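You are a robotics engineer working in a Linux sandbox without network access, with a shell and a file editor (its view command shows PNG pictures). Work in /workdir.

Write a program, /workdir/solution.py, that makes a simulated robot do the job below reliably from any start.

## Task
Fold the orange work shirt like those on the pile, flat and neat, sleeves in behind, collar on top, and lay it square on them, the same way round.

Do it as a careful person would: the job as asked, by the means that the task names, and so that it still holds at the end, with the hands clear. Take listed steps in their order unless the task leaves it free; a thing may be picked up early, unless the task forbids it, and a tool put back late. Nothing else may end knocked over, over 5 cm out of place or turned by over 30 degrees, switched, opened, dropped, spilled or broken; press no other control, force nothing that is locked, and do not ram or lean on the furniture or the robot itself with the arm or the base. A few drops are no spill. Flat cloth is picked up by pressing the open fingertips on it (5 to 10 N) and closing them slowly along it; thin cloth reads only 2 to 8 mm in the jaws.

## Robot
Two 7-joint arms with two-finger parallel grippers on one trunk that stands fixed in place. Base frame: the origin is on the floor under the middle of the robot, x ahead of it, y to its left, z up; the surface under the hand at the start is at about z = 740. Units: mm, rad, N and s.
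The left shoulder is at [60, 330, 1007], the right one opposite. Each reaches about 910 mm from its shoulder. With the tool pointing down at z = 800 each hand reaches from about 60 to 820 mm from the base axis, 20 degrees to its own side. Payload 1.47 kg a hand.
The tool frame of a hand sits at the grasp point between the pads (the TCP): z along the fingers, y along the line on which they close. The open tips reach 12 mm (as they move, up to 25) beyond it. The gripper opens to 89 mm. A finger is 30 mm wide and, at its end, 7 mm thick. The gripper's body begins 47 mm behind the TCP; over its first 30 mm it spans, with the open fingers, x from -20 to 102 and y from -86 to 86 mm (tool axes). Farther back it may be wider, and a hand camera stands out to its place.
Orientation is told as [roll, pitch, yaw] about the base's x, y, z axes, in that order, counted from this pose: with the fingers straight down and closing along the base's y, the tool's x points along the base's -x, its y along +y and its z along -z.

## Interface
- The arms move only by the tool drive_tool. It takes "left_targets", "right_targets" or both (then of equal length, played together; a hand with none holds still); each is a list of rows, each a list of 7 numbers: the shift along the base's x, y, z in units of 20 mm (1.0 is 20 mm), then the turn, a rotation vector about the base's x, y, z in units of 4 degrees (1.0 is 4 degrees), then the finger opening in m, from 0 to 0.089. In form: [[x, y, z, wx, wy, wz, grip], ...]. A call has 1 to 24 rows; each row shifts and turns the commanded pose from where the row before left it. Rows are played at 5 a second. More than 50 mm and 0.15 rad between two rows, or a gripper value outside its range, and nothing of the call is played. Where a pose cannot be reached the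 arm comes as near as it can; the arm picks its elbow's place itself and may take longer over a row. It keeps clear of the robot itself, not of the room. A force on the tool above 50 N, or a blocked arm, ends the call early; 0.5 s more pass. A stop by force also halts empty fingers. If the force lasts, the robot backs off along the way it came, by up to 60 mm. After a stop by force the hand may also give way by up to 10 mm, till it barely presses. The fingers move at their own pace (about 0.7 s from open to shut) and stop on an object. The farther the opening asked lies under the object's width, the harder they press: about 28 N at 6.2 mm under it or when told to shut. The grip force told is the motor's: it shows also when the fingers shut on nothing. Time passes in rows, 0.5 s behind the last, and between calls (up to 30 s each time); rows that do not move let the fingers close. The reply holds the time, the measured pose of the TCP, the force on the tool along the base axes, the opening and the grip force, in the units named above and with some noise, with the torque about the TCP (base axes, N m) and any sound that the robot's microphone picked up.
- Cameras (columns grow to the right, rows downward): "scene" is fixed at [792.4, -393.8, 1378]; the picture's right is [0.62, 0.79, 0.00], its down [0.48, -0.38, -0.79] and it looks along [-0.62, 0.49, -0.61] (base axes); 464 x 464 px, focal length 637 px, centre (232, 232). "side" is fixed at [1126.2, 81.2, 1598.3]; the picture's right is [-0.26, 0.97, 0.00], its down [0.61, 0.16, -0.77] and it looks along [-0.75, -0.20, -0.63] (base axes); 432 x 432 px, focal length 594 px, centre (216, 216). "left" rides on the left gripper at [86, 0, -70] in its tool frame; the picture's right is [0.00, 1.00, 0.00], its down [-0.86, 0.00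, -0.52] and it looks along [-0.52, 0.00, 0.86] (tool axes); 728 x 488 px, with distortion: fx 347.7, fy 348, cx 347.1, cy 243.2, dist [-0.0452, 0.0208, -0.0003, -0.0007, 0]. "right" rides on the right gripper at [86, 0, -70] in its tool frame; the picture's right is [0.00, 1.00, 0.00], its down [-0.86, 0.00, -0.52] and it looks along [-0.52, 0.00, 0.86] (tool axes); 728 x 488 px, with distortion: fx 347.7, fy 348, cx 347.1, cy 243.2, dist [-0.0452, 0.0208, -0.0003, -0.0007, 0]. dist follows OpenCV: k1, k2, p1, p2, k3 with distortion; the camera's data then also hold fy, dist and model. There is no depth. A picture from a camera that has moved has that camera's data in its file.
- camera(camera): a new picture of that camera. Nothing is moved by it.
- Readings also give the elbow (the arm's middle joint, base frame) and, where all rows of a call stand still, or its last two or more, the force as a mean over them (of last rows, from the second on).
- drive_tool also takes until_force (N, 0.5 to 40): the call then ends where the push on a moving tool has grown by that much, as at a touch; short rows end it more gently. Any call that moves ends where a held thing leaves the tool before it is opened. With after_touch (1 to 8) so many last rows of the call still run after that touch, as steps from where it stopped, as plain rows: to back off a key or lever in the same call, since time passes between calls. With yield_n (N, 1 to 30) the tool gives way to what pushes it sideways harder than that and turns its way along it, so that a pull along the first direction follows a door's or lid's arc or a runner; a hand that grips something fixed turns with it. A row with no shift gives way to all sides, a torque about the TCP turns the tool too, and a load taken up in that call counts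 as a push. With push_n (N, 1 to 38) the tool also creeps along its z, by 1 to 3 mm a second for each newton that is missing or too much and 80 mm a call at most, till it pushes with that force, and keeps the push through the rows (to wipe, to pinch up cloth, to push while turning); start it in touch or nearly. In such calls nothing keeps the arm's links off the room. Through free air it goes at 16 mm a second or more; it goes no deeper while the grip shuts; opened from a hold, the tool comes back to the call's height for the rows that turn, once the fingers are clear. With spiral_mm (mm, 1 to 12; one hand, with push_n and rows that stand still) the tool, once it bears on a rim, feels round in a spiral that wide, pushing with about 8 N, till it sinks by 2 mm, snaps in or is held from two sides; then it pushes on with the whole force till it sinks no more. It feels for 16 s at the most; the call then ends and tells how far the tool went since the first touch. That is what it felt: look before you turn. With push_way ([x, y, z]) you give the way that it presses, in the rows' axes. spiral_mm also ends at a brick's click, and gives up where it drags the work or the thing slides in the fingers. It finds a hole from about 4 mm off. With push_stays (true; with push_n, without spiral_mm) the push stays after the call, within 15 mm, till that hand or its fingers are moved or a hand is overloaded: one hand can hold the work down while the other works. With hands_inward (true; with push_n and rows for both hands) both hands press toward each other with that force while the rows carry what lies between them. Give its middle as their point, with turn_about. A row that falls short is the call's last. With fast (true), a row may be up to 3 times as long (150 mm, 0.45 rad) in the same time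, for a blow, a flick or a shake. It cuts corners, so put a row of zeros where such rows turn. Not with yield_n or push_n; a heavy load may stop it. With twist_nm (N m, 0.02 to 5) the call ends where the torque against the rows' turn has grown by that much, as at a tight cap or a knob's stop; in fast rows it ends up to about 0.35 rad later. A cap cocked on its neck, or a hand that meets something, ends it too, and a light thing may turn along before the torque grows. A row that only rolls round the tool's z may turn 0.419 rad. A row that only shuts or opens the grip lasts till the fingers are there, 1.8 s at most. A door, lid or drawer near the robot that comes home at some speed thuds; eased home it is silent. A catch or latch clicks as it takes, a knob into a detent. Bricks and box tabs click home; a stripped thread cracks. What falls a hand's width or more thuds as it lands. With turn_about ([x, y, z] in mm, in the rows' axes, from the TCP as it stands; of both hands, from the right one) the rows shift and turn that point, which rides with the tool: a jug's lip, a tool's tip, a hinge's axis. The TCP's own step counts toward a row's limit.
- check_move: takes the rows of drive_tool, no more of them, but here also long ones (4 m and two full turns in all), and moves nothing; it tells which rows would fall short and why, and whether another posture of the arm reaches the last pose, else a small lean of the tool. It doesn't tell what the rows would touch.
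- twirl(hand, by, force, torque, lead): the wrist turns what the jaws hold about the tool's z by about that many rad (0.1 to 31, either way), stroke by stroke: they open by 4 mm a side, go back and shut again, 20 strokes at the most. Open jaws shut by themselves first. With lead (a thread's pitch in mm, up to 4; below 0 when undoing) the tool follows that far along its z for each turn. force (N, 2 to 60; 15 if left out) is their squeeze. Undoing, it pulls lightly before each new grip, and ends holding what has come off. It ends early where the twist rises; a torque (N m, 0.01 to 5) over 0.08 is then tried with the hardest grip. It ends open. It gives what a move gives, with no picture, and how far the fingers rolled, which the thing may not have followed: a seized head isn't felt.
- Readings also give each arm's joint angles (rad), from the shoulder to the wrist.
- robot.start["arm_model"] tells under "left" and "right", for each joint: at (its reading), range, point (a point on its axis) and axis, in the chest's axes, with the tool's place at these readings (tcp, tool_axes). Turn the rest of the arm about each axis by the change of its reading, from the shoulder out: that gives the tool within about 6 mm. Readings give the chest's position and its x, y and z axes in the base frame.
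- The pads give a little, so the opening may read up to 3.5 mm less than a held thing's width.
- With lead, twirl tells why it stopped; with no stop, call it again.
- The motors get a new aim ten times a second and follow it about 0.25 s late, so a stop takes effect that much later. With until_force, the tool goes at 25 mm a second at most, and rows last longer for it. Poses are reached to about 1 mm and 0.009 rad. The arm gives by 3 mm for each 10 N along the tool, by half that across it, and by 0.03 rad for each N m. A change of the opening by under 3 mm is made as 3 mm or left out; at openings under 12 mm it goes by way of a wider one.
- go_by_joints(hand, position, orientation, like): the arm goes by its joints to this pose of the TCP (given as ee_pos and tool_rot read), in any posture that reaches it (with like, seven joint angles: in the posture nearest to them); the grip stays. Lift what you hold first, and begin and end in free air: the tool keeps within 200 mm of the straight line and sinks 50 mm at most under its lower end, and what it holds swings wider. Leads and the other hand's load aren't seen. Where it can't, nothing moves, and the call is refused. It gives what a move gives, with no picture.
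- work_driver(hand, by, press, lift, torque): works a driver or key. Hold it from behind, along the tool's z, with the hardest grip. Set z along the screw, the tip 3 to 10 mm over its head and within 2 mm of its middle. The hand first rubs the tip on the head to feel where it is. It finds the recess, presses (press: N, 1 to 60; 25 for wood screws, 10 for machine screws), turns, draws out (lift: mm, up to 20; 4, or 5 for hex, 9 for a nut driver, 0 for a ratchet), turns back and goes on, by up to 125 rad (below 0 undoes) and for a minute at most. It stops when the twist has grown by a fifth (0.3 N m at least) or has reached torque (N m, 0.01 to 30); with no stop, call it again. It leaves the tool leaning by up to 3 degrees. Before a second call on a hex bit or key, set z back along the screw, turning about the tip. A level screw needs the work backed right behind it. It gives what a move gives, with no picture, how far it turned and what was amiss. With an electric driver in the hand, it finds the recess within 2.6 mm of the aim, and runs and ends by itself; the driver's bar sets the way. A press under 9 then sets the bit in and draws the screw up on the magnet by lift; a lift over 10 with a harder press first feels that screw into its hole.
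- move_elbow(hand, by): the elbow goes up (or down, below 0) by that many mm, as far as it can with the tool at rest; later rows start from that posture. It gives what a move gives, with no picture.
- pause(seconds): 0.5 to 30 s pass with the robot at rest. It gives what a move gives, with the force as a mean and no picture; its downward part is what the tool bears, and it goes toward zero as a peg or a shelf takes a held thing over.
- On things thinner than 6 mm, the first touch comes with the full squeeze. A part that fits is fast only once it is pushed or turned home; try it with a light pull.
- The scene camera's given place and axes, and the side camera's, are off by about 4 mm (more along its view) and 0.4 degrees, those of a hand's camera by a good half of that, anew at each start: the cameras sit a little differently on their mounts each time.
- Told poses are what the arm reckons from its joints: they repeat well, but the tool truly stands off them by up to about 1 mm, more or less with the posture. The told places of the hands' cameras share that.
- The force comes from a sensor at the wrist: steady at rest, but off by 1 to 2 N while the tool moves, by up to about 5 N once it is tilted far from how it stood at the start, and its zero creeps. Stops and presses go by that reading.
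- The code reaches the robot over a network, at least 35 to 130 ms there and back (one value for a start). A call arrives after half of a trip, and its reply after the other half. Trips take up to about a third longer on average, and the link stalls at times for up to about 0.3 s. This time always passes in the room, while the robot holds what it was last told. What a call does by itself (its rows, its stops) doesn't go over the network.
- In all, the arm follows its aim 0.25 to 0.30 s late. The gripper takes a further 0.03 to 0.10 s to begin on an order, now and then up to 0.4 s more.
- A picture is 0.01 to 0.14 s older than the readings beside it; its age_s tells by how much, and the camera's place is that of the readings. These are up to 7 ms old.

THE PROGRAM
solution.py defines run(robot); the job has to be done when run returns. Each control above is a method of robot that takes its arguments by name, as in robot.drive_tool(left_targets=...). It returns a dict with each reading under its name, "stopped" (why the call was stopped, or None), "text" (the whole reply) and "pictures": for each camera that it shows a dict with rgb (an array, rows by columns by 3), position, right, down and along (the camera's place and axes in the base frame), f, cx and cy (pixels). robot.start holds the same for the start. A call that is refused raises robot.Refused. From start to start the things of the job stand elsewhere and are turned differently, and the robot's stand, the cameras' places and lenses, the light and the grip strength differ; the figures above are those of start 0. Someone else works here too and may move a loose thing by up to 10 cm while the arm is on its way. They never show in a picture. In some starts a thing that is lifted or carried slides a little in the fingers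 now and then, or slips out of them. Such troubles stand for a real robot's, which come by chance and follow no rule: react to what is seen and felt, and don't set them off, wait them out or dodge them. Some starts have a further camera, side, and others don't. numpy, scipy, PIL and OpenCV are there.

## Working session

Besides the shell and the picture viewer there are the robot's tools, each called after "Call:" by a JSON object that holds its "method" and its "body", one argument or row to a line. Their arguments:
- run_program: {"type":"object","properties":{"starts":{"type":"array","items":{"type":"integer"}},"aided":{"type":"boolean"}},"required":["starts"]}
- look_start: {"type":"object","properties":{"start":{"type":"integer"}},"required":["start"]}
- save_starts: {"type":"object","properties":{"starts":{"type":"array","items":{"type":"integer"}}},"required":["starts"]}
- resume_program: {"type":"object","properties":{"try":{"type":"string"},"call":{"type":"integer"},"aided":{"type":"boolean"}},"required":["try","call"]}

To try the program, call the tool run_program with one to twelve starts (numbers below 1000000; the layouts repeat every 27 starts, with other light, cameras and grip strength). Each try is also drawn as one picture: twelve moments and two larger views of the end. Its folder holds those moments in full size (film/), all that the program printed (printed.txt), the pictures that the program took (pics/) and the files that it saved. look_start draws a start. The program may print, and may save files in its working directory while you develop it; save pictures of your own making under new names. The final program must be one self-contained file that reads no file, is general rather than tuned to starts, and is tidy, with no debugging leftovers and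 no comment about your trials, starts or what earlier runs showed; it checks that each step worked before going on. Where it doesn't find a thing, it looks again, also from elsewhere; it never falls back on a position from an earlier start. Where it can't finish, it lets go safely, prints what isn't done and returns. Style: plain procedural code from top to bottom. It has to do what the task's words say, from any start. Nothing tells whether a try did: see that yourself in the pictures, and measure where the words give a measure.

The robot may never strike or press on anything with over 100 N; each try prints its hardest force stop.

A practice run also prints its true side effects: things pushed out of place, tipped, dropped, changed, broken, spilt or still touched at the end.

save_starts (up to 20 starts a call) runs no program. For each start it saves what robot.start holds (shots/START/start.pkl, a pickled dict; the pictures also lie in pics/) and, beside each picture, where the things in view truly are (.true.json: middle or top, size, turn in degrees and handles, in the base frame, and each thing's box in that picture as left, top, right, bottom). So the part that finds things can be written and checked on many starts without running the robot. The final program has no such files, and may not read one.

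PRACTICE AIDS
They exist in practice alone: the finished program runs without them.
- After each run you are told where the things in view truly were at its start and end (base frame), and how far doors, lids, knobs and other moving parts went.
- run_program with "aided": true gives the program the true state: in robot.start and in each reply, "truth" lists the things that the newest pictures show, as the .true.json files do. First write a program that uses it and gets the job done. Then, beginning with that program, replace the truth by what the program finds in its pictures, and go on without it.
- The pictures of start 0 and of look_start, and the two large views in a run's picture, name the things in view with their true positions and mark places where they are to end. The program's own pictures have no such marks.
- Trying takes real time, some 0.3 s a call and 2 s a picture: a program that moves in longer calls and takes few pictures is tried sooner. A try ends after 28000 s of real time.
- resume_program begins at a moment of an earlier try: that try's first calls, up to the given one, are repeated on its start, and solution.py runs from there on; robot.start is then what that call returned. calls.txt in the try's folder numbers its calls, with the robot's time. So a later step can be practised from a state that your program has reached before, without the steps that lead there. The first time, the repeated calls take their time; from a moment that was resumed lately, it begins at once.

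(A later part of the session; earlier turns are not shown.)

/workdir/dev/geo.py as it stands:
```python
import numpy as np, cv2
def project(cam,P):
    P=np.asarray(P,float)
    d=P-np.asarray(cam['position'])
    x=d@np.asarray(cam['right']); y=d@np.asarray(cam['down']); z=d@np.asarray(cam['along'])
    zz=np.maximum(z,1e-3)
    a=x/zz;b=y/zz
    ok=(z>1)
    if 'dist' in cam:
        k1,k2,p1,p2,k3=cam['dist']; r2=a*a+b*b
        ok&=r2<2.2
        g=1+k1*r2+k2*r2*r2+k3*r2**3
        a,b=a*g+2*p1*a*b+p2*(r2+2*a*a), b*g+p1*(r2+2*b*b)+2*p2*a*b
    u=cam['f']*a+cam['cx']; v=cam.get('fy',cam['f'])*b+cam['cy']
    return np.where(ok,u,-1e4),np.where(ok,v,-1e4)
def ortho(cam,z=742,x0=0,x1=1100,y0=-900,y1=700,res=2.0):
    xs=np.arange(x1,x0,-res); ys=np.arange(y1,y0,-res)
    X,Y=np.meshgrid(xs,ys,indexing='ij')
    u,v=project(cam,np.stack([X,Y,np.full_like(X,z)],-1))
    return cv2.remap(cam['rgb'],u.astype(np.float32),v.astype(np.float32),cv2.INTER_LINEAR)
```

```bash
cd /workdir; cat runs/004_start17/printed.txt | cut -c1-420; cat runs/004_start17/calls.txt; ls runs/004_start17/*
```

```text
[{'name': 'orange work shirt', 'centre': [488.0, 48.0, 759.0], 'corners': [[701.0, -140.0, 743.0], [633.0, 228.0, 743.0], [355.0, 243.0, 786.0], [361.0, -153.0, 770.0]], 'top_z': 806.0, 'own_corners': [[419.0, 288.0, 742.0], [396.0, -158.0, 745.0], [567.0, -135.0, 741.0], [516.0, 246.0, 741.0]], 'lies_open': 0.37, 'neck': [594.0, 22.0, 742.0]}, {'name': 'folded orange work shirt', 'centre': [473.0, -483.0, 789.0], 's
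look t=1.8 stop None ('l', [379.8, 200.6, 1250.4], [-0.0, 25.0, 0.0], 'F', [-0.5, -0.4, 0.7], 'w', 88.8, 0.0) ('r', [379.9, -299.1, 1251.1], [0.0, 25.0, 0.0], 'F', [-0.3, 0.6, 0.0], 'w', 88.8, 0.2)
time_s: 1.8
left_ee_pos: [379.8, 200.6, 1250.4]
left_tool_rot: [-0.003, 0.429, 0.002]
left_force: [-0.5, -0.4, 0.7]
left_wrist_torque: [0.07, -0.12, -0.03]
left_width: 88.8
left_grip_force: 0.0
left_joint angles: [0.571, 0.154, -0.363, 0.986, 0.213, 2.421, -2.81]
left_elbow: [148.9, 295.1, 1288.9]
right_ee_pos: [379.9, -299.1, 1251.1]
right_tool_rot: [0.005, 0.429, 0.003]
right_force: [-0.3, 0.6, 0.0]
right_wrist_torque: [-0.05, -0.02, 0.04]
right_width: 88.8
right_grip_force: 0.2
right_joint angles: [2.073, -0.337, -1.578, 1.065, -0.173, 2.443, -2.698]
right_elbow: [153.0, -390.1, 1283.0]
left joints allow a turn about the tool's z of: [0.175, -6.283]
right joints allow a turn about the tool's z of: [5.934, -1.047]
chest position: [-0.2, 0.2, 1007.0]
chest axes: [[1.0, 0.0, 0.0001], [0.0, 1.0, -0.0001], [-0.0001, 0.0001, 1.0]]
dict_keys(['stopped', 'text', 'time_s', 'left_ee_pos', 'left_tool_rot', 'left_force', 'left_wrist_torque', 'left_width', 'left_grip_force', 'left_joint angles', 'left_elbow', 'right_ee_pos', 'right_tool_rot', 'right_force', 'right_wrist_torque', 'right_width', 'right_grip_force', 'right_joint angles', 'right_elbow', "left joints allow a turn about the tool's z of", "right joints allow a turn about the tool's z of", '
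  truth  left {'name': 'orange work shirt', 'centre': [488.0, 48.0, 759.0], 'corners': [[701.0, -140.0, 743.0], [633.0, 228.0, 743.0], [355.0, 243.0, 786.0], [361.0, -153.0, 770.0]], 'top_z': 806.0, 'own_corners': [[419.0, 288.0, 742.0], [396.0, -158.0, 745.0], [567.0, -135.0, 741.0], [516.0, 246.0, 741.0]], 'lies_open': 0.37, 'neck': [594.0, 22.0, 742.0]}
  truth  right {'name': 'orange work shirt', 'centre': [488.0, 48.0, 759.0], 'corners': [[701.0, -140.0, 743.0], [633.0, 228.0, 743.0], [355.0, 243.0, 786.0], [361.0, -153.0, 770.0]], 'top_z': 806.0, 'own_corners': [[419.0, 288.0, 742.0], [396.0, -158.0, 745.0], [567.0, -135.0, 741.0], [516.0, 246.0, 741.0]], 'lies_open': 0.37, 'neck': [594.0, 22.0, 742.0]}
real 6.62567925453186
[611. 193. 743.] [ 666. -130.  743.]
above t=5.2 stop None ('l', [610.9, 192.4, 800.3], [0.0, 1.0, -0.0], 'F', [-0.1, 0.1, -0.3], 'w', 50.0, 0.1) ('r', [665.3, -130.2, 799.0], [-0.0, 1.0, -0.0], 'F', [0.0, -0.1, -0.2], 'w', 50.0, 0.1)
  truth  left {'name': 'orange work shirt', 'centre': [488.0, 48.0, 759.0], 'corners': [[701.0, -140.0, 743.0], [633.0, 228.0, 743.0], [355.0, 243.0, 786.0], [361.0, -153.0, 770.0]], 'top_z': 806.0, 'own_corners': [[419.0, 288.0, 742.0], [396.0, -158.0, 745.0], [567.0, -135.0, 741.0], [516.0, 246.0, 741.0]], 'lies_open': 0.37, 'neck': [594.0, 22.0, 742.0]}
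  truth  right {'name': 'orange work shirt', 'centre': [488.0, 48.0, 759.0], 'corners': [[701.0, -140.0, 743.0], [633.0, 228.0, 743.0], [355.0, 243.0, 786.0], [361.0, -153.0, 770.0]], 'top_z': 806.0, 'own_corners': [[419.0, 288.0, 742.0], [396.0, -158.0, 745.0], [567.0, -135.0, 741.0], [516.0, 246.0, 741.0]], 'lies_open': 0.37, 'neck': [594.0, 22.0, 742.0]}
STOPPED stopped in row 10 (left hand): the force on the tool changed by as much as was asked; the commanded pose now lies on the row's line, as far along as the tool got
touch t=7.9 stop stopped in row 10 (left hand): the force on the tool changed by as much as was asked; the commanded pose now lies on the row's line, as far along as the tool got ('l', [612.0, 193.0, 766.0], [0.0, 1.0, -0.0], 'F', [-0.1, -0.1, 1.8], 'w', 50.0, 0.1) ('r', [665.2, -131.0, 798.6], [-0.0, 0.0, -0.0], 'F', [0.1, -0.2, -0.3], 'w', 50.0, 0.0)
time_s: 7.9
left_ee_pos: [612.0, 193.0, 766.0]
left_tool_rot: [0.002, 0.009, -0.005]
left_force: [-0.1, -0.1, 1.8]
left_wrist_torque: [0.05, -0.04, 0.0]
left_width: 50.0
left_grip_force: 0.1
left_joint angles: [0.33, 0.607, -0.098, 1.81, 0.082, 0.737, -2.958]
left_elbow: [260.0, 267.0, 1218.1]
right_ee_pos: [665.2, -131.0, 798.6]
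right_tool_rot: [-0.005, 0.007, -0.001]
right_force: [0.1, -0.2, -0.3]
right_wrist_torque: [0.02, 0.02, 0.01]
right_width: 50.0
right_grip_force: 0.0
right_joint angles: [2.831, -1.038, -2.168, 1.381, -0.878, 1.19, -2.379]
right_elbow: [328.1, -370.0, 1129.9]
left joints allow a turn about the tool's z of: [0.698, -6.283]
chest position: [-0.1, 0.0, 1007.0]
chest axes: [[1.0, 0.0, 0.0001], [0.0, 1.0, 0.0], [-0.0001, 0.0, 1.0]]
stopped in row 10 (left hand): the force on the tool changed by as much as was asked; the commanded pose now lies on the row's line, as far along as the tool got
pinch t=11.5 stop None ('l', [612.9, 192.5, 767.3], [0.0, 0.0, -0.0], 'F', [-0.4, 0.5, 7.8], 'w', 4.0, 25.1) ('r', [665.2, -131.1, 798.6], [-0.0, 0.0, -0.0], 'F', [0.4, -0.1, -0.2], 'w', 50.0, 0.0)
time_s: 11.5
left_ee_pos: [612.9, 192.5, 767.3]
left_tool_rot: [0.0, 0.005, -0.005]
left_force: [-0.4, 0.5, 7.8]
left_mean force: [-0.47, 0.24, 6.93]
left_wrist_torque: [0.03, -0.04, -0.01]
left_width: 4.0
left_grip_force: 25.1
left_joint angles: [0.328, 0.606, -0.096, 1.81, 0.082, 0.735, -2.957]
left_elbow: [260.0, 267.0, 1218.1]
right_ee_pos: [665.2, -131.1, 798.6]
right_tool_rot: [-0.005, 0.007, -0.001]
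right_force: [0.4, -0.1, -0.2]
right_mean force: [0.12, 0.04, -0.14]
right_wrist_torque: [0.02, 0.06, 0.01]
right_width: 50.0
right_grip_force: 0.0
right_joint angles: [2.831, -1.038, -2.168, 1.381, -0.878, 1.19, -2.379]
right_elbow: [328.1, -370.0, 1129.9]
left joints allow a turn about the tool's z of: [0.698, -6.283]
chest position: [-0.1, 0.0, 1007.0]
chest axes: [[1.0, 0.0, 0.0002], [0.0, 1.0, 0.0], [-0.0002, 0.0, 1.0]]
STOPPED stopped in row 9 (right hand): the force on the tool changed by as much as was asked; the commanded pose now lies on the row's line, as far along as the tool got
touch t=13.9 stop stopped in row 9 (right hand): the force on the tool changed by as much as was asked; the commanded pose now lies on the row's line, as far along as the tool got ('l', [612.7, 192.6, 767.8], [0.0, 0.0, -0.0], 'F', [-0.3, 0.1, 1.9], 'w', 4.0, 24.9) ('r', [666.4, -130.5, 766.4], [-0.0, 0.0, -0.0], 'F', [0.1, 0.1, 1.8], 'w', 50.0, 0.2)
time_s: 13.9
left_ee_pos: [612.7, 192.6, 767.8]
left_tool_rot: [0.002, 0.005, -0.005]
left_force: [-0.3, 0.1, 1.9]
left_wrist_torque: [0.03, -0.04, 0.0]
left_width: 4.0
left_grip_force: 24.9
left_joint angles: [0.328, 0.604, -0.094, 1.812, 0.08, 0.735, -2.955]
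left_elbow: [260.0, 267.0, 1219.0]
right_ee_pos: [666.4, -130.5, 766.4]
right_tool_rot: [-0.005, 0.007, -0.001]
right_force: [0.1, 0.1, 1.8]
right_wrist_torque: [-0.02, 0.03, 0.02]
right_width: 50.0
right_grip_force: 0.2
right_joint angles: [2.841, -1.094, -2.189, 1.377, -0.922, 1.148, -2.363]
right_elbow: [335.0, -370.0, 1114.2]
right joints allow a turn about the tool's z of: [5.585, -0.698]
chest position: [-0.1, 0.0, 1007.0]
chest axes: [[1.0, 0.0, 0.0001], [0.0, 1.0, 0.0], [-0.0001, 0.0, 1.0]]
stopped in row 9 (right hand): the force on the tool changed by as much as was asked; the commanded pose now lies on the row's line, as far along as the tool got
pinch t=17.2 stop None ('l', [612.9, 192.7, 767.8], [0.0, 0.0, -0.0], 'F', [-0.3, 0.1, 1.5], 'w', 4.0, 24.8) ('r', [667.0, -129.1, 767.1], [-0.0, 0.0, -0.0], 'F', [0.0, 0.2, 7.5], 'w', 4.0, 25.2)
time_s: 17.2
left_ee_pos: [612.9, 192.7, 767.8]
left_tool_rot: [0.0, 0.005, -0.005]
left_force: [-0.3, 0.1, 1.5]
left_mean force: [-0.3, 0.07, 1.55]
left_wrist_torque: [0.02, -0.03, 0.01]
left_width: 4.0
left_grip_force: 24.8
left_joint angles: [0.328, 0.604, -0.094, 1.812, 0.08, 0.735, -2.955]
left_elbow: [260.0, 267.0, 1219.0]
right_ee_pos: [667.0, -129.1, 767.1]
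right_tool_rot: [-0.004, 0.0, -0.004]
right_force: [0.0, 0.2, 7.5]
right_mean force: [-0.1, -0.03, 6.82]
right_wrist_torque: [-0.01, 0.1, 0.01]
right_width: 4.0
right_grip_force: 25.2
right_joint angles: [2.84, -1.094, -2.185, 1.382, -0.929, 1.143, -2.356]
right_elbow: [334.9, -370.9, 1115.2]
right joints allow a turn about the tool's z of: [5.585, -0.698]
chest position: [-0.2, 0.0, 1007.0]
chest axes: [[1.0, 0.0, 0.0002], [0.0, 1.0, 0.0], [-0.0002, 0.0, 1.0]]
  truth  left {'name': 'orange work shirt', 'centre': [493.0, 48.0, 759.0], 'corners': [[717.0, -129.0, 749.0], [648.0, 198.0, 753.0], [357.0, 246.0, 786.0], [360.0, -153.0, 770.0]], 'top_z': 804.0, 'own_corners': [[419.0, 288.0, 742.0], [396.0, -158.0, 745.0], [572.0, -132.0, 741.0], [523.0, 241.0, 741.0]], 'lies_open': 0.37, 'neck': [627.0, 38.0, 742.0]}
  truth  right {'name': 'orange work shirt', 'centre': [493.0, 48.0, 759.0], 'corners': [[717.0, -129.0, 749.0], [648.0, 198.0, 753.0], [357.0, 246.0, 786.0], [360.0, -153.0, 770.0]], 'top_z': 804.0, 'own_corners': [[419.0, 288.0, 742.0], [396.0, -158.0, 745.0], [572.0, -132.0, 741.0], [523.0, 241.0, 741.0]], 'lies_open': 0.37, 'neck': [627.0, 38.0, 742.0]}
  truth  scene {'name': 'orange work shirt', 'centre': [493.0, 48.0, 759.0], 'corners': [[717.0, -129.0, 749.0], [648.0, 198.0, 753.0], [357.0, 246.0, 786.0], [360.0, -153.0, 770.0]], 'top_z': 804.0, 'own_corners': [[419.0, 288.0, 742.0], [396.0, -158.0, 745.0], [572.0, -132.0, 741.0], [523.0, 241.0, 741.0]], 'lies_open': 0.37, 'neck': [627.0, 38.0, 742.0]}
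up t=19.1 stop None ('l', [611.2, 193.7, 900.0], [0.0, 0.0, -0.0], 'F', [-0.2, 0.0, 0.0], 'w', 4.0, 25.1) ('r', [665.1, -131.1, 896.2], [-0.0, 0.0, -0.0], 'F', [0.2, 0.5, -0.5], 'w', 4.0, 24.5)
  truth  left {'name': 'orange work shirt', 'centre': [514.0, 47.0, 786.0], 'corners': [[706.0, -133.0, 881.0], [647.0, 198.0, 885.0], [372.0, 238.0, 797.0], [365.0, -155.0, 771.0]], 'top_z': 898.0, 'own_corners': [[427.0, 286.0, 742.0], [398.0, -158.0, 745.0], [616.0, -113.0, 820.0], [575.0, 221.0, 750.0]], 'lies_open': 0.37, 'neck': [680.0, 51.0, 787.0]}
  truth  right {'name': 'orange work shirt', 'centre': [514.0, 47.0, 786.0], 'corners': [[706.0, -133.0, 881.0], [647.0, 198.0, 885.0], [372.0, 238.0, 798.0], [365.0, -155.0, 771.0]], 'top_z': 898.0, 'own_corners': [[427.0, 286.0, 742.0], [398.0, -158.0, 745.0], [616.0, -113.0, 820.0], [575.0, 221.0, 750.0]], 'lies_open': 0.37, 'neck': [680.0, 51.0, 788.0]}
  truth  scene {'name': 'orange work shirt', 'centre': [514.0, 47.0, 786.0], 'corners': [[706.0, -133.0, 881.0], [647.0, 198.0, 885.0], [372.0, 238.0, 798.0], [365.0, -155.0, 771.0]], 'top_z': 898.0, 'own_corners': [[427.0, 286.0, 742.0], [398.0, -158.0, 745.0], [616.0, -113.0, 820.0], [575.0, 221.0, 750.0]], 'lies_open': 0.37, 'neck': [681.0, 51.0, 788.0]}
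  truth  side {'name': 'orange work shirt', 'centre': [514.0, 47.0, 786.0], 'corners': [[706.0, -132.0, 881.0], [647.0, 198.0, 885.0], [372.0, 238.0, 798.0], [365.0, -155.0, 771.0]], 'top_z': 897.0, 'own_corners': [[427.0, 286.0, 742.0], [398.0, -158.0, 745.0], [616.0, -114.0, 819.0], [575.0, 221.0, 750.0]], 'lies_open': 0.37, 'neck': [680.0, 51.0, 787.0]}
up t=22.0 stop None ('l', [549.5, 227.0, 1198.8], [0.0, -45.0, -0.0], 'F', [-0.3, -3.9, -0.2], 'w', 4.0, 25.2) ('r', [549.4, -168.9, 1200.5], [-0.0, -45.0, 0.0], 'F', [0.4, 4.2, -0.9], 'w', 4.0, 24.9)
  truth  left {'name': 'orange work shirt', 'centre': [531.0, 41.0, 975.0], 'corners': [[622.0, 247.0, 1032.0], [430.0, 287.0, 744.0], [394.0, -158.0, 754.0], [570.0, -232.0, 1042.0]], 'top_z': 1228.0, 'own_corners': [[430.0, 287.0, 744.0], [403.0, -167.0, 748.0], [556.0, -146.0, 1105.0], [621.0, 238.0, 1047.0]], 'lies_open': 0.29, 'neck': [628.0, 50.0, 1197.0]}
  truth  right {'name': 'orange work shirt', 'centre': [531.0, 41.0, 975.0], 'corners': [[621.0, 244.0, 1032.0], [430.0, 287.0, 743.0], [394.0, -158.0, 754.0], [577.0, -227.0, 1047.0]], 'top_z': 1231.0, 'own_corners': [[430.0, 287.0, 743.0], [403.0, -167.0, 748.0], [556.0, -147.0, 1105.0], [621.0, 235.0, 1047.0]], 'lies_open': 0.3, 'neck': [628.0, 50.0, 1203.0]}
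  truth  scene {'name': 'orange work shirt', 'centre': [530.0, 41.0, 975.0], 'corners': [[623.0, 242.0, 1033.0], [430.0, 287.0, 744.0], [394.0, -158.0, 754.0], [578.0, -229.0, 1048.0]], 'top_z': 1229.0, 'own_corners': [[430.0, 287.0, 744.0], [403.0, -167.0, 748.0], [556.0, -147.0, 1105.0], [622.0, 234.0, 1048.0]], 'lies_open': 0.3, 'neck': [629.0, 50.0, 1202.0]}
  truth  side {'name': 'orange work shirt', 'centre': [530.0, 40.0, 975.0], 'corners': [[625.0, 242.0, 1034.0], [430.0, 287.0, 744.0], [394.0, -158.0, 754.0], [576.0, -229.0, 1048.0]], 'top_z': 1228.0, 'own_corners': [[430.0, 287.0, 744.0], [403.0, -167.0, 748.0], [556.0, -147.0, 1105.0], [623.0, 234.0, 1049.0]], 'lies_open': 0.29, 'neck': [629.0, 50.0, 1199.0]}
up t=24.6 stop None ('l', [598.5, 229.0, 1521.0], [-58.0, -90.0, 58.0], 'F', [0.2, -3.7, -0.7], 'w', 4.0, 24.5) ('r', [598.8, -167.1, 1519.0], [-35.0, -90.0, 36.0], 'F', [-0.5, 4.9, -1.4], 'w', 4.0, 25.1)
  truth  left {'name': 'orange work shirt', 'centre': [625.0, 37.0, 1291.0], 'corners': [[664.0, -227.0, 1369.0], [688.0, 266.0, 1375.0], [586.0, 260.0, 980.0], [592.0, -181.0, 940.0]], 'top_z': 1598.0, 'own_corners': [[604.0, 271.0, 931.0], [603.0, -190.0, 939.0], [637.0, -147.0, 1429.0], [662.0, 273.0, 1407.0]], 'lies_open': 0.09, 'neck': [646.0, 52.0, 1578.0]}
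  truth  right {'name': 'orange work shirt', 'centre': [625.0, 37.0, 1291.0], 'corners': [[664.0, -225.0, 1368.0], [683.0, 269.0, 1377.0], [588.0, 259.0, 980.0], [595.0, -182.0, 940.0]], 'top_z': 1599.0, 'own_corners': [[606.0, 269.0, 931.0], [605.0, -191.0, 939.0], [638.0, -147.0, 1429.0], [664.0, 271.0, 1407.0]], 'lies_open': 0.09, 'neck': [645.0, 52.0, 1578.0]}
  truth  scene {'name': 'orange work shirt', 'centre': [625.0, 37.0, 1291.0], 'corners': [[663.0, -225.0, 1368.0], [684.0, 264.0, 1376.0], [589.0, 259.0, 980.0], [609.0, -194.0, 1357.0]], 'top_z': 1599.0, 'own_corners': [[608.0, 268.0, 930.0], [607.0, -190.0, 939.0], [638.0, -148.0, 1429.0], [666.0, 268.0, 1407.0]], 'lies_open': 0.08, 'neck': [643.0, 52.0, 1579.0]}
  truth  side {'name': 'orange work shirt', 'centre': [626.0, 37.0, 1291.0], 'corners': [[664.0, -226.0, 1368.0], [678.0, 266.0, 1378.0], [590.0, 260.0, 980.0], [609.0, -194.0, 1357.0]], 'top_z': 1600.0, 'own_corners': [[608.0, 269.0, 931.0], [608.0, -189.0, 938.0], [638.0, -147.0, 1429.0], [667.0, 265.0, 1406.0]], 'lies_open': 0.08, 'neck': [641.0, 52.0, 1580.0]}
real 294.9227304458618
1 1.8 s drive_tool
2 1.9 s camera
3 1.9 s camera
4 5.2 s drive_tool
5 5.3 s camera
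6 5.3 s camera
7 7.9 s drive_tool
8 11.5 s drive_tool
9 13.9 s drive_tool
10 17.2 s drive_tool
11 17.3 s camera
12 17.3 s camera
13 17.4 s camera
14 19.1 s drive_tool
15 19.2 s camera
16 19.3 s camera
17 19.3 s camera
18 19.6 s camera
19 22.0 s drive_tool
20 22.0 s camera
21 22.1 s camera
22 22.2 s camera
23 22.2 s camera
24 24.6 s drive_tool
25 24.6 s camera
26 24.7 s camera
27 24.8 s camera
28 24.9 s camera
runs/004_start17/calls.txt
runs/004_start17/film.png
runs/004_start17/printed.txt
runs/004_start17/solution.py

runs/004_start17/film:
00_0s.png
01_5s.png
02_5s.png
03_12s.png
04_17s.png
05_17s.png
06_17s.png
07_19s.png
08_22s.png
09_25s.png
10_25s.png
11_25s.png

runs/004_start17/pics:
000_left.json
000_left.png
000_right.json
000_right.png
000_scene.json
000_scene.png
000_side.json
000_side.png
002_left.json
002_left.png
003_right.json
003_right.png
006_left.json
006_left.png
007_right.json
007_right.png
014_left.json
014_left.png
015_right.json
015_right.png
016_scene.json
016_scene.png
018_left.json
018_left.png
019_right.json
019_right.png
020_scene.json
020_scene.png
021_side.json
021_side.png
023_left.json
023_left.png
024_right.json
024_right.png
025_scene.json
025_scene.png
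026_side.json
026_side.png
028_left.json
028_left.png
029_right.json
029_right.png
030_scene.json
030_scene.png
031_side.json
031_side.png
```

View /workdir/runs/004_start17/film.png

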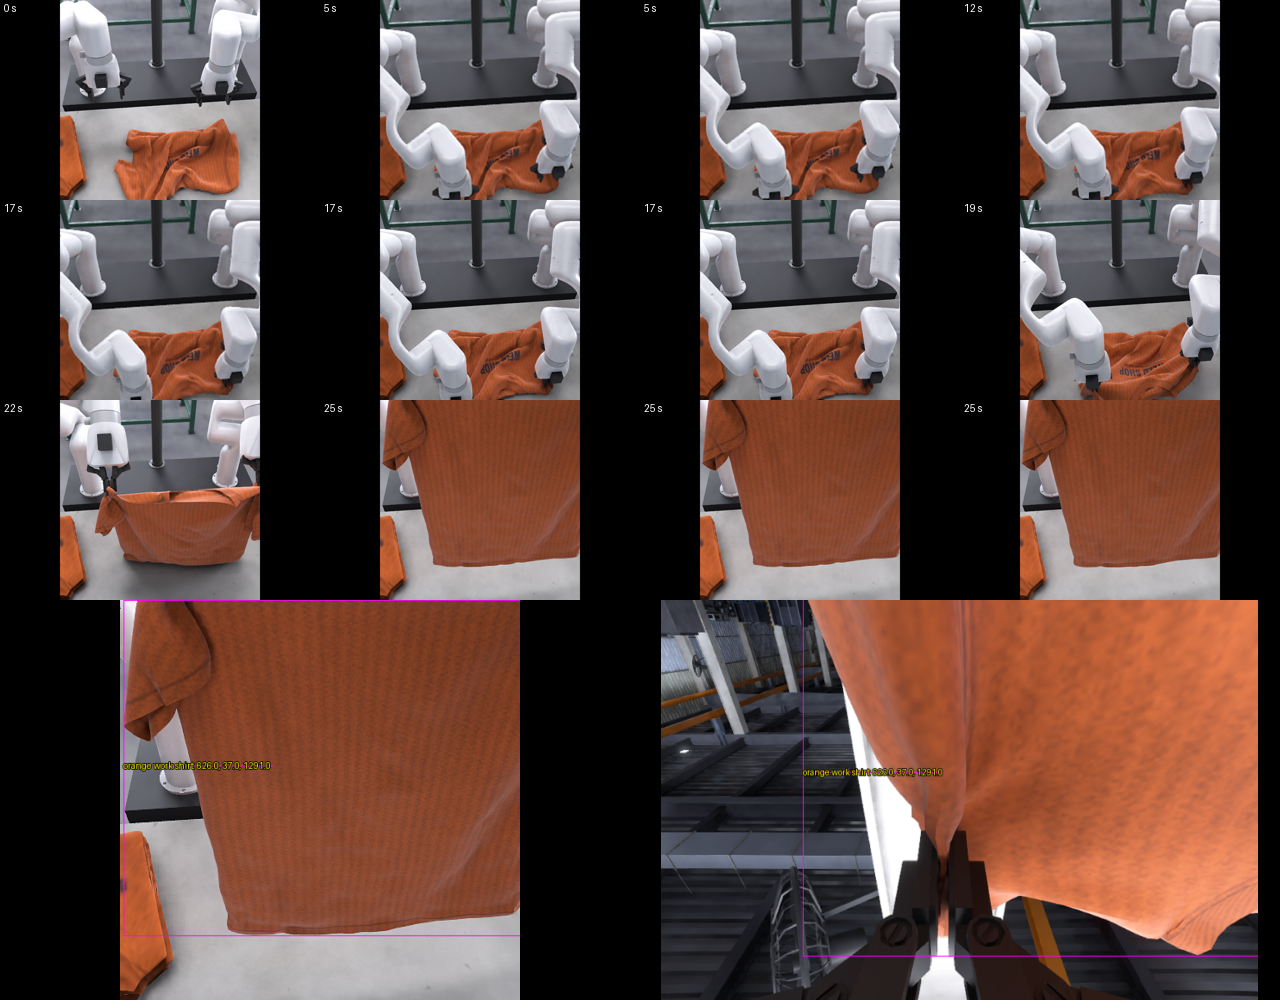

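```bash
cd /workdir; cat > dev/sheet.py <<'E'
import sys,cv2,numpy as np,os
def sheet(files,out,h=400,W=1900):
    rows=[[]];w=0
    for f in files:
        im=cv2.imread(f) if isinstance(f,str) else f
        im=cv2.resize(im,(int(im.shape[1]*h/im.shape[0]),h),interpolation=cv2.INTER_AREA)
        if isinstance(f,str): cv2.putText(im,os.path.basename(f)[:-4],(3,14),0,.5,(0,255,255),1)
        if w+im.shape[1]>W: rows.append([]);w=0
        rows[-1].append(im);w+=im.shape[1]
    rows=[np.hstack(r) for r in rows]; w=max(r.shape[1] for r in rows)
    cv2.imwrite(out,np.vstack([np.pad(r,((0,0),(0,w-r.shape[1]),(0,0))) for r in rows]))
if __name__=='__main__':
    sheet(sys.argv[2:],'/tmp/s.png',int(sys.argv[1]))
E
cd runs/004_start17/pics; python3 /workdir/dev/sheet.py 420 002_left.png 003_right.png 006_left.png 007_right.png 014_left.png 015_right.png 021_side.png 026_side.png 031_side.png 028_left.png
```

```text
(no output)
```

View /tmp/s.png

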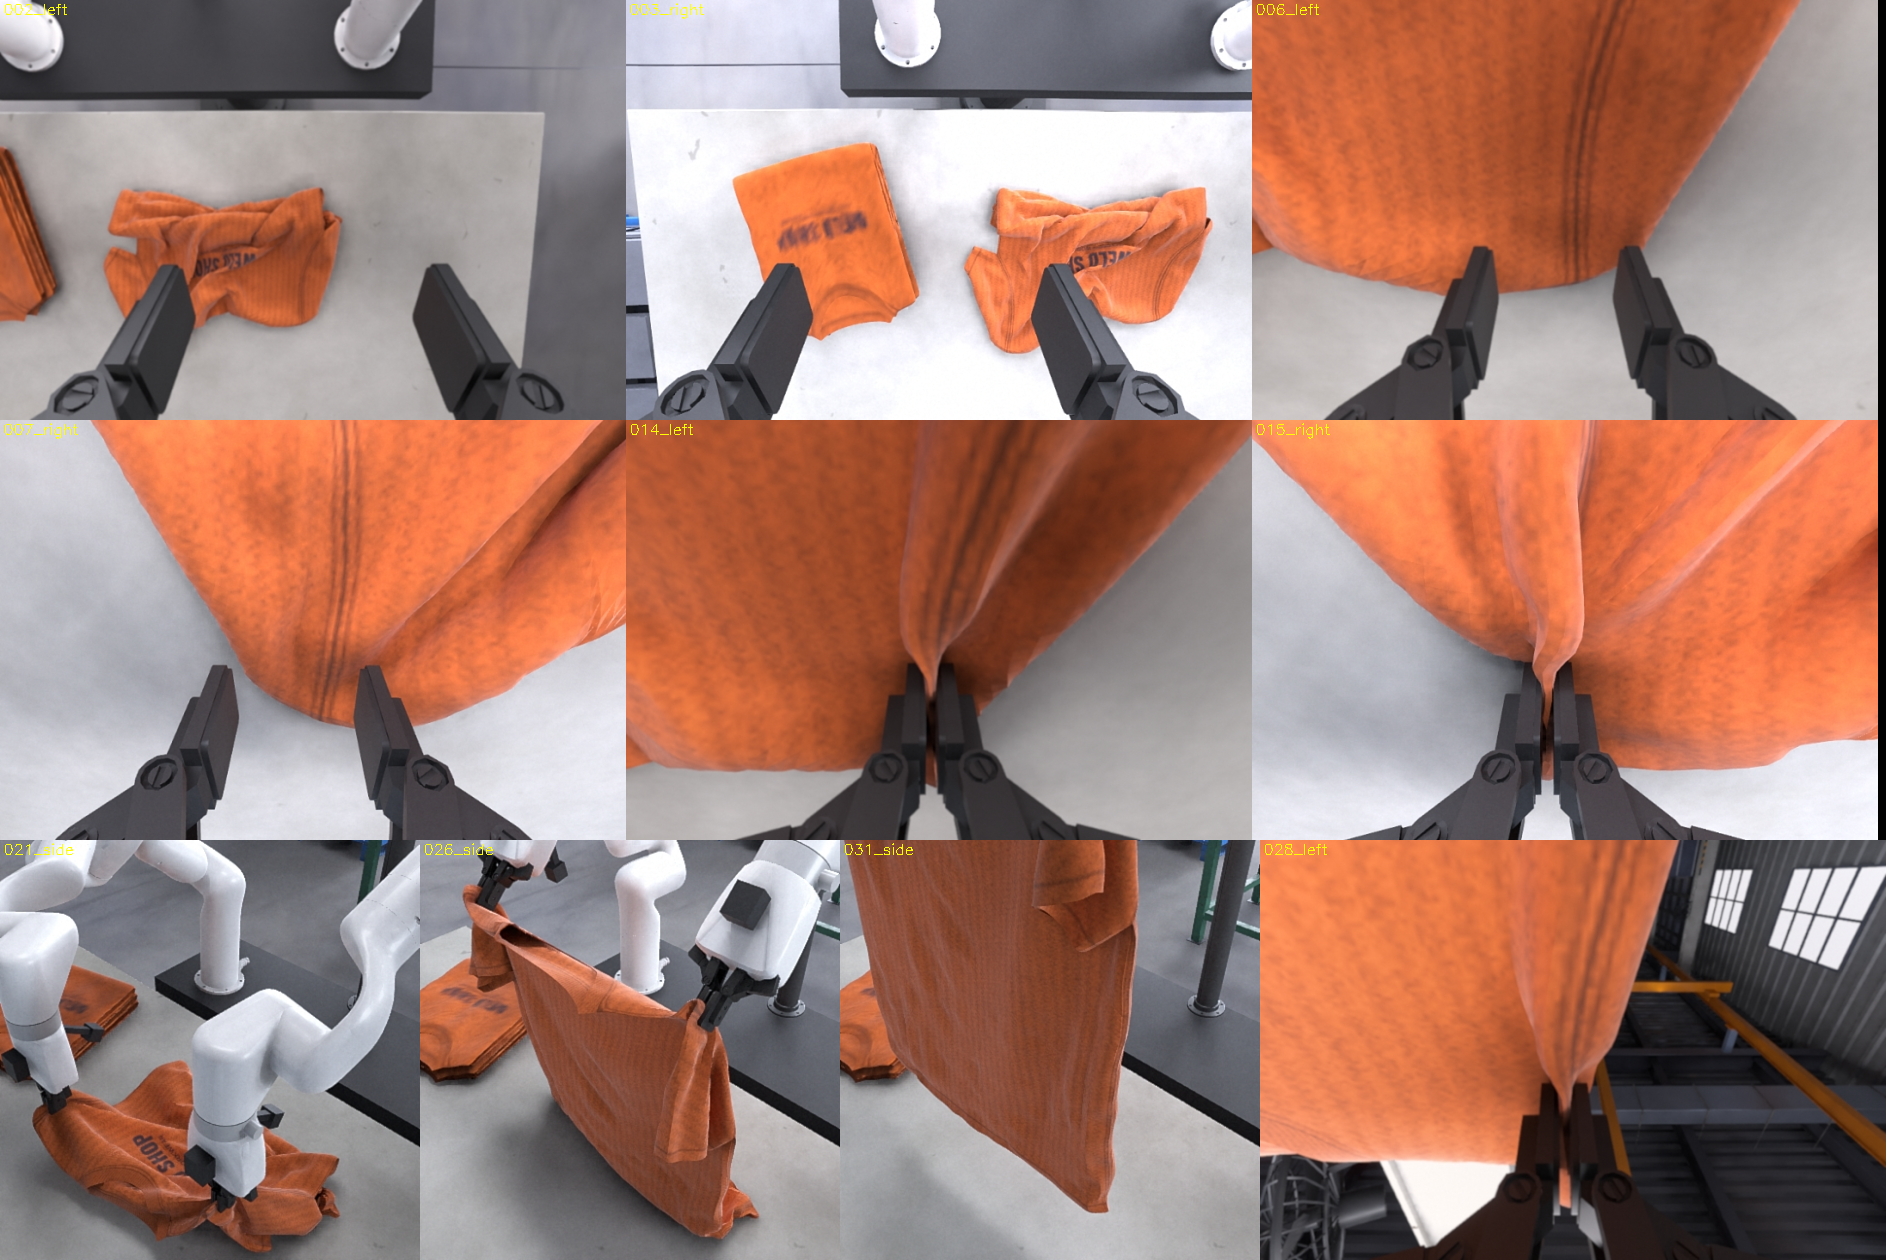

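```bash
cd /workdir; cat > /tmp/lay.py <<'E'
import sys; sys.path.insert(0,'dev')
import pickle,json,glob,numpy as np,cv2
from geo import *
ims=[]
for s in range(27):
    d=pickle.load(open(f'shots/{s}/start.pkl','rb'))
    pile=None
    for f in glob.glob(f'shots/{s}/pics/*.true.json'):
        for o in json.load(open(f))['things']:
            if o['name'].startswith('folded') and o['centre'][2]>780: pile=o
            if o['name'].startswith('orange'): sh=o
    cam=d['pictures']['left']
    y=cam['position'][1]+50
    im=ortho(cam,z=740,x0=800,x1=1300,y0=y-60,y1=y+60,res=2).astype(float).mean((1,2))
    g=np.abs(np.diff(cv2.GaussianBlur(im[:,None],(0,0),1)[:,0]))
    dark=im-cv2.GaussianBlur(im[:,None],(0,0),8)[:,0]
    far=1300-2*np.argmin(dark[10:-10])-20
    out=f'{s} far {far} shirt {sh["centre"]}'
    if pile:
        a=np.radians(pile['yaw']+90); u=np.array([np.cos(a),np.sin(a)]); v=np.array([-u[1],u[0]]); c=np.array(pile['centre'][:2])
        nl=c-186*u+143*v; fl=c+186*u+143*v; fm=c+186*u
        out+=f' pile {c} {pile["yaw"]+90} nl {nl.round()} dist L {np.linalg.norm(nl-[60,330]):.0f} farmid R {np.linalg.norm(fm-[60,-330]):.0f}'
    print(out)
    o=ortho(cam,z=740,x0=100,x1=1200,y0=-900,y1=900,res=6); o2=ortho(d['pictures']['right'],z=740,x0=100,x1=1200,y0=-900,y1=900,res=6)
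    o[:,150:]=o2[:,150:]
    cv2.putText(o,str(s),(2,170),0,.6,(255,255,0))
    for x in (990,1090): o[int((1200-x)/6),::3]=(0,255,0)
    for yy in (550,650,750): o[::3,int((900-yy)/6)]=(0,255,0)
    ims.append(o[...,::-1].copy())
from sheet import sheet
sheet(ims,'/tmp/s.png',183*5//4)
E
python3 /tmp/lay.py
```

```text
0 far 1194 shirt [408.0, -37.0, 759.0] pile [ 506. -603.] 6.0 nl [ 306. -480.] dist L 847 farmid R 680
1 far 986 shirt [405.0, -105.0, 759.0] pile [ 546. -624.] 15.0 nl [ 329. -534.] dist L 905 farmid R 710
2 far 1210 shirt [397.0, -33.0, 759.0] pile [ 469. -537.] -3.0 nl [ 291. -384.] dist L 751 farmid R 633
3 far 1232 shirt [433.0, 113.0, 759.0]
4 far 1272 shirt [457.0, -75.0, 759.0] pile [ 439. -601.] 5.0 nl [ 241. -475.] dist L 825 farmid R 619
5 far 1256 shirt [461.0, 65.0, 759.0] pile [ 504. -442.] 18.0 nl [ 283. -363.] dist L 728 farmid R 623
6 far 1148 shirt [421.0, 74.0, 759.0]
7 far 1254 shirt [491.0, -19.0, 759.0] pile [ 459. -523.] -4.0 nl [ 283. -367.] dist L 732 farmid R 620
8 far 1152 shirt [544.0, 87.0, 759.0] pile [ 570. -438.] -11.0 nl [ 415. -262.] dist L 690 farmid R 707
9 far 994 shirt [413.0, -117.0, 759.0] pile [ 510. -597.] -4.0 nl [ 334. -441.] dist L 819 farmid R 694
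10 far 1148 shirt [463.0, 65.0, 759.0] pile [ 604. -431.] 0.0 nl [ 418. -288.] dist L 714 farmid R 737
11 far 1120 shirt [518.0, 26.0, 759.0]
12 far 1146 shirt [579.0, 85.0, 759.0] pile [ 601. -459.] 1.0 nl [ 413. -319.] dist L 739 farmid R 738
13 far 1040 shirt [455.0, 110.0, 759.0]
14 far 1204 shirt [451.0, -83.0, 759.0] pile [ 454. -578.] -9.0 nl [ 293. -408.] dist L 773 farmid R 641
15 far 1198 shirt [420.0, 57.0, 759.0] pile [ 494. -476.] 4.0 nl [ 298. -346.] dist L 717 farmid R 634
16 far 1274 shirt [446.0, 63.0, 759.0] pile [ 484. -460.] -4.0 nl [ 308. -304.] dist L 681 farmid R 626
17 far 1136 shirt [488.0, 48.0, 759.0] pile [ 473. -483.] 15.0 nl [ 256. -393.] dist L 749 farmid R 602
18 far 990 shirt [452.0, 96.0, 759.0]
19 far 1200 shirt [386.0, -1.0, 759.0] pile [ 530. -524.] -9.0 nl [ 369. -354.] dist L 750 farmid R 691
20 far 1050 shirt [458.0, -15.0, 759.0]
21 far 1270 shirt [452.0, 15.0, 759.0] pile [ 537. -502.] -6.0 nl [ 367. -340.] dist L 737 farmid R 689
22 far 1258 shirt [361.0, 6.0, 759.0] pile [ 546. -483.] -15.0 nl [ 403. -297.] dist L 715 farmid R 695
23 far 1240 shirt [508.0, -93.0, 759.0] pile [ 650. -602.] -7.0 nl [ 483. -437.] dist L 876 farmid R 829
24 far 1210 shirt [418.0, -77.0, 759.0] pile [ 534. -613.] 17.0 nl [ 314. -531.] dist L 897 farmid R 691
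25 far 1270 shirt [510.0, -37.0, 759.0] pile [ 429. -570.] -4.0 nl [ 253. -414.] dist L 769 farmid R 610
26 far 1244 shirt [466.0, 96.0, 759.0] pile [ 600. -432.] 14.0 nl [ 385. -338.] dist L 743 farmid R 723
```

View /tmp/s.png

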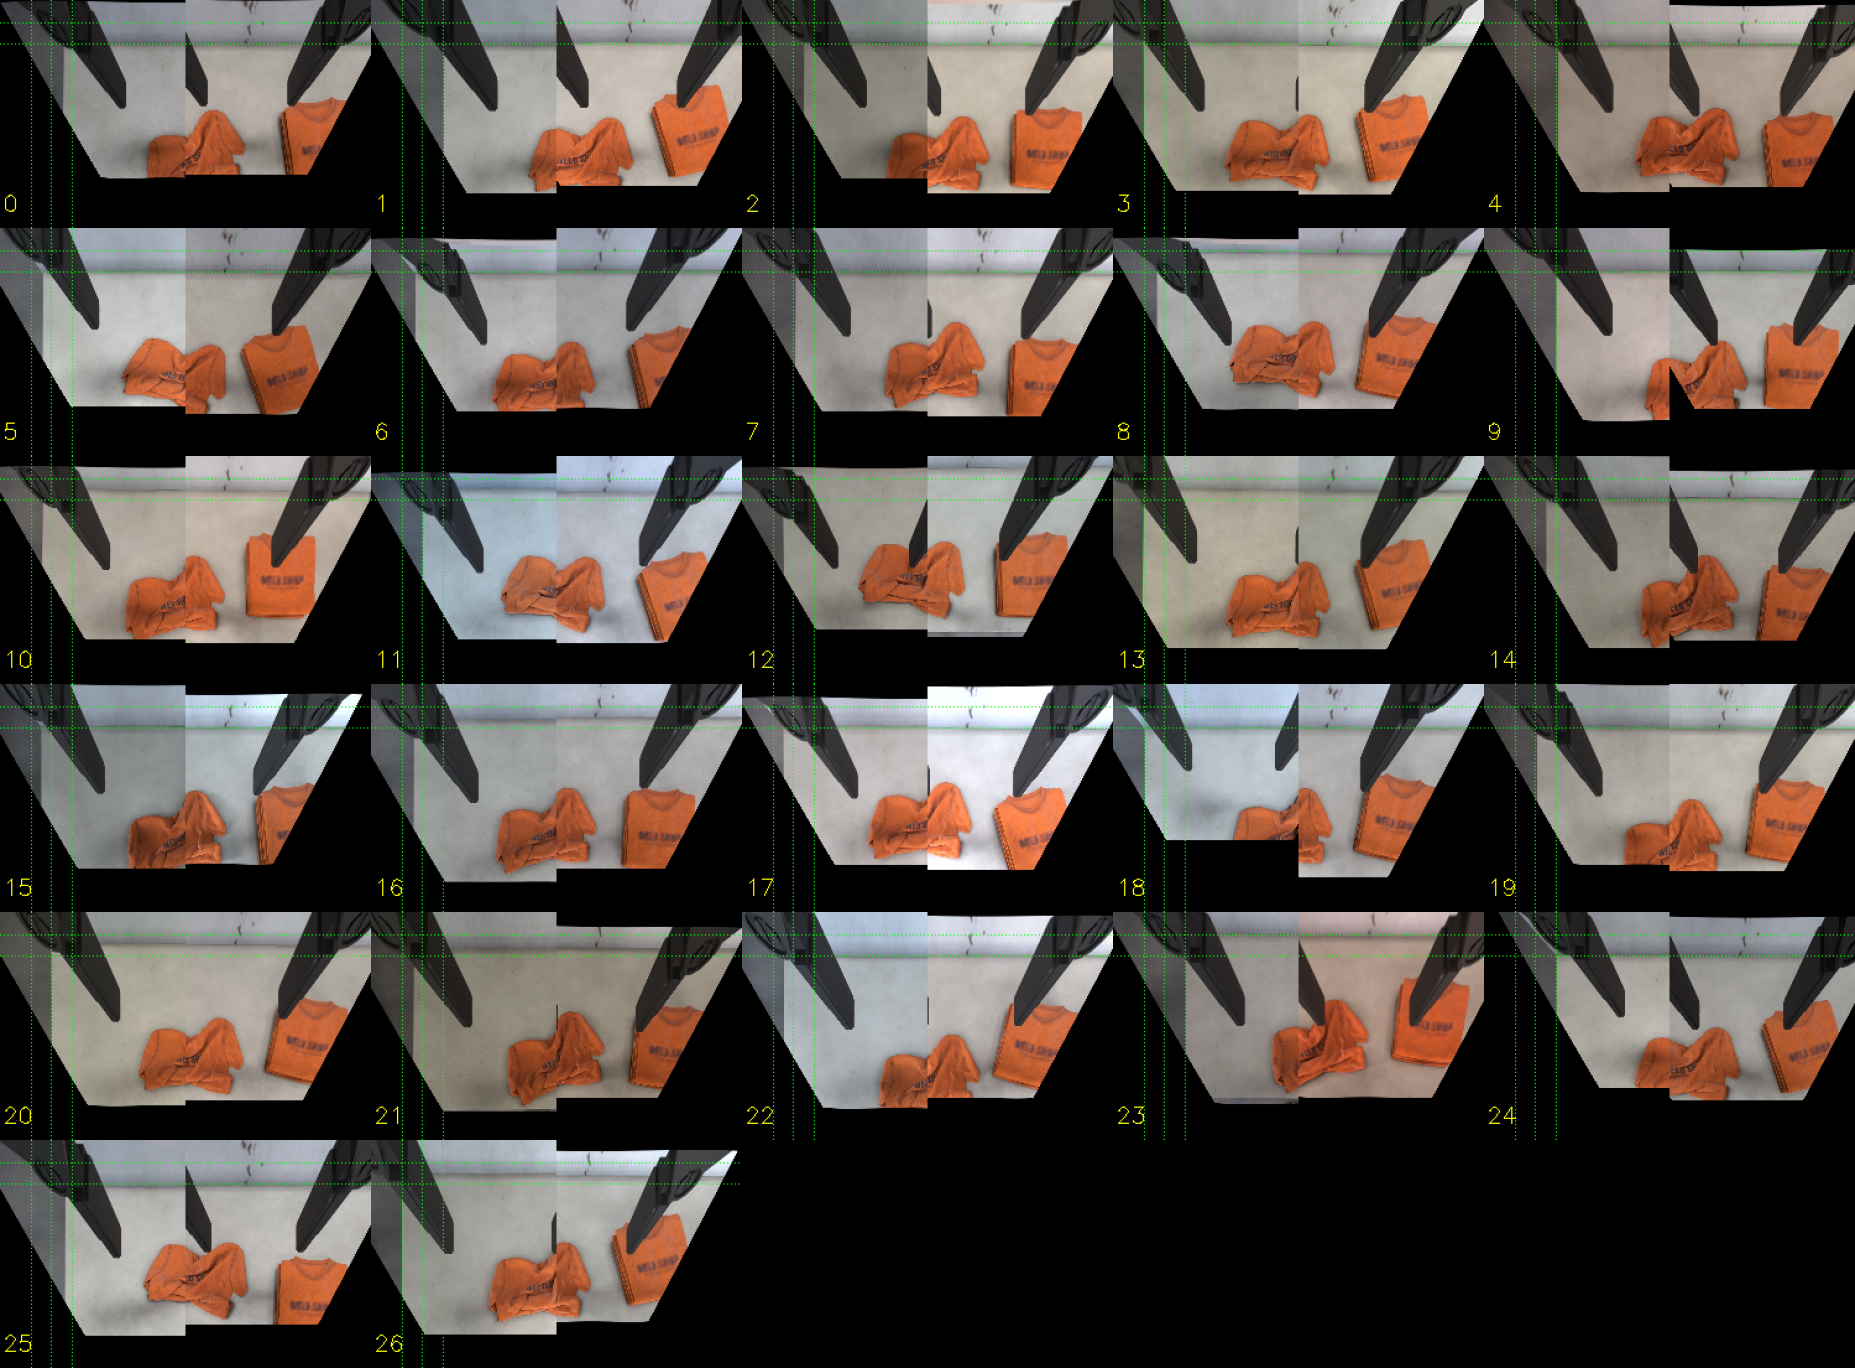

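```bash
cd /workdir; cat > dev/kin.py <<'E'
import numpy as np,pickle
from scipy.spatial.transform import Rotation as Rot
from scipy.optimize import least_squares
M=pickle.load(open('/workdir/shots/0/start.pkl','rb'))['arm_model']
def fk(h,q):
    m=M[h]; R=np.eye(3); t=np.zeros(3); pts=[]
    for i in range(7):
        a=np.array(m['axis'][i]); a=a/np.linalg.norm(a); p=np.array(m['point'][i])
        pts.append(R@p+t)
        Ri=Rot.from_rotvec(a*(q[i]-m['at'][i])).as_matrix()
        t=R@(p-Ri@p)+t; R=R@Ri
    o=np.array([0,0,1007.])
    return R@np.array(m['tcp'])+t+o, R@np.array(m['tool_axes']).T, np.array(pts)+o
B=np.diag([-1.,1,-1])
def ik(h,p,Q,q0):
    lo,hi=np.array(M[h]['range']).T
    def f(q):
        t,R,_=fk(h,q)
        return np.r_[t-p,200*Rot.from_matrix(R@(Q.as_matrix()@B).T).as_rotvec(),0.5*q[2]]
    r=least_squares(f,np.clip(q0,lo+.01,hi-.01),bounds=(lo,hi))
    return r.x,np.linalg.norm(r.fun[:6])
if __name__=='__main__':
    np.set_printoptions(precision=2,suppress=True)
    for h in ('left','right'):
        print(h,fk(h,np.zeros(7)))
    for h,p in (('left',[450,250,1300]),('right',[450,-250,1300]),('left',[450,250,900]),('right',[450,-250,900])):
        for tilt in (0,-20,-31):
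            Q=Rot.from_euler('xyz',[0,tilt,0],degrees=True)*Rot.from_euler('z',180,degrees=True)
            print(h,p,tilt,*ik(h,np.array(p),Q,[0,0,0,1.5,0,1.2,0]))
E
python3 dev/kin.py
```

```text
left (array([ -40.97,  330.07, 1889.28]), array([[-1., -0.,  0.],
       [ 0., -1., -0.],
       [ 0., -0.,  1.]]), array([[  60.  ,  330.  , 1007.  ],
       [  60.  ,  330.  , 1007.  ],
       [  60.03,  329.98, 1299.98],
       [ 112.52,  329.98, 1299.98],
       [  35.04,  330.05, 1642.46],
       [  35.04,  330.05, 1642.46],
       [ -40.94,  330.02, 1739.48]]))
right (array([ -41.07, -330.06, 1889.26]), array([[-1., -0., -0.],
       [ 0., -1., -0.],
       [-0., -0.,  1.]]), array([[  60.  , -330.  , 1007.  ],
       [  60.  , -330.  , 1007.  ],
       [  59.98, -329.96, 1299.99],
       [ 112.52, -330.01, 1299.97],
       [  35.01, -329.93, 1642.47],
       [  35.01, -329.93, 1642.47],
       [ -41.01, -330.03, 1739.46]]))
left [450, 250, 1300] 0 [0.2  0.09 0.   0.9  0.   2.15 0.2 ] 2.6201954648984036e-13
left [450, 250, 1300] -20 [ 0.26 -0.32  0.    1.49 -0.09  1.63  0.24] 4.1641579002757876e-14
left [450, 250, 1300] -31 [ 0.29 -0.49  0.    1.73 -0.15  1.38  0.28] 2.5945272864410504e-13
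right [450, -250, 1300] 0 [0.2  0.09 0.   0.9  0.   2.15 0.2 ] 2.5914172619913015e-13
right [450, -250, 1300] -20 [ 0.26 -0.32  0.    1.49 -0.09  1.63  0.24] 5.283068453304222e-13
right [450, -250, 1300] -31 [ 0.29 -0.49  0.    1.73 -0.15  1.38  0.28] 5.168315885737899e-13
left [450, 250, 900] 0 [ 0.2  -0.15  0.    2.41 -0.    0.88  0.2 ] 3.8317071281723793e-13
left [450, 250, 900] -20 [ 0.22 -0.34  0.    2.72 -0.18  0.43  0.37] 9.13400133290843e-14
left [450, 250, 900] -31 [ 0.16 -0.39  0.    2.85 -0.52  0.17  0.65] 3.3455630316937697e-13
right [450, -250, 900] 0 [ 0.2  -0.15  0.    2.41  0.    0.88  0.2 ] 5.6510961070616625e-12
right [450, -250, 900] -20 [ 0.22 -0.34  0.    2.72 -0.18  0.43  0.37] 4.31177211214385e-13
right [450, -250, 900] -31 [ 0.16 -0.39  0.    2.85 -0.52  0.17  0.65] 3.098928260410081e-13
```

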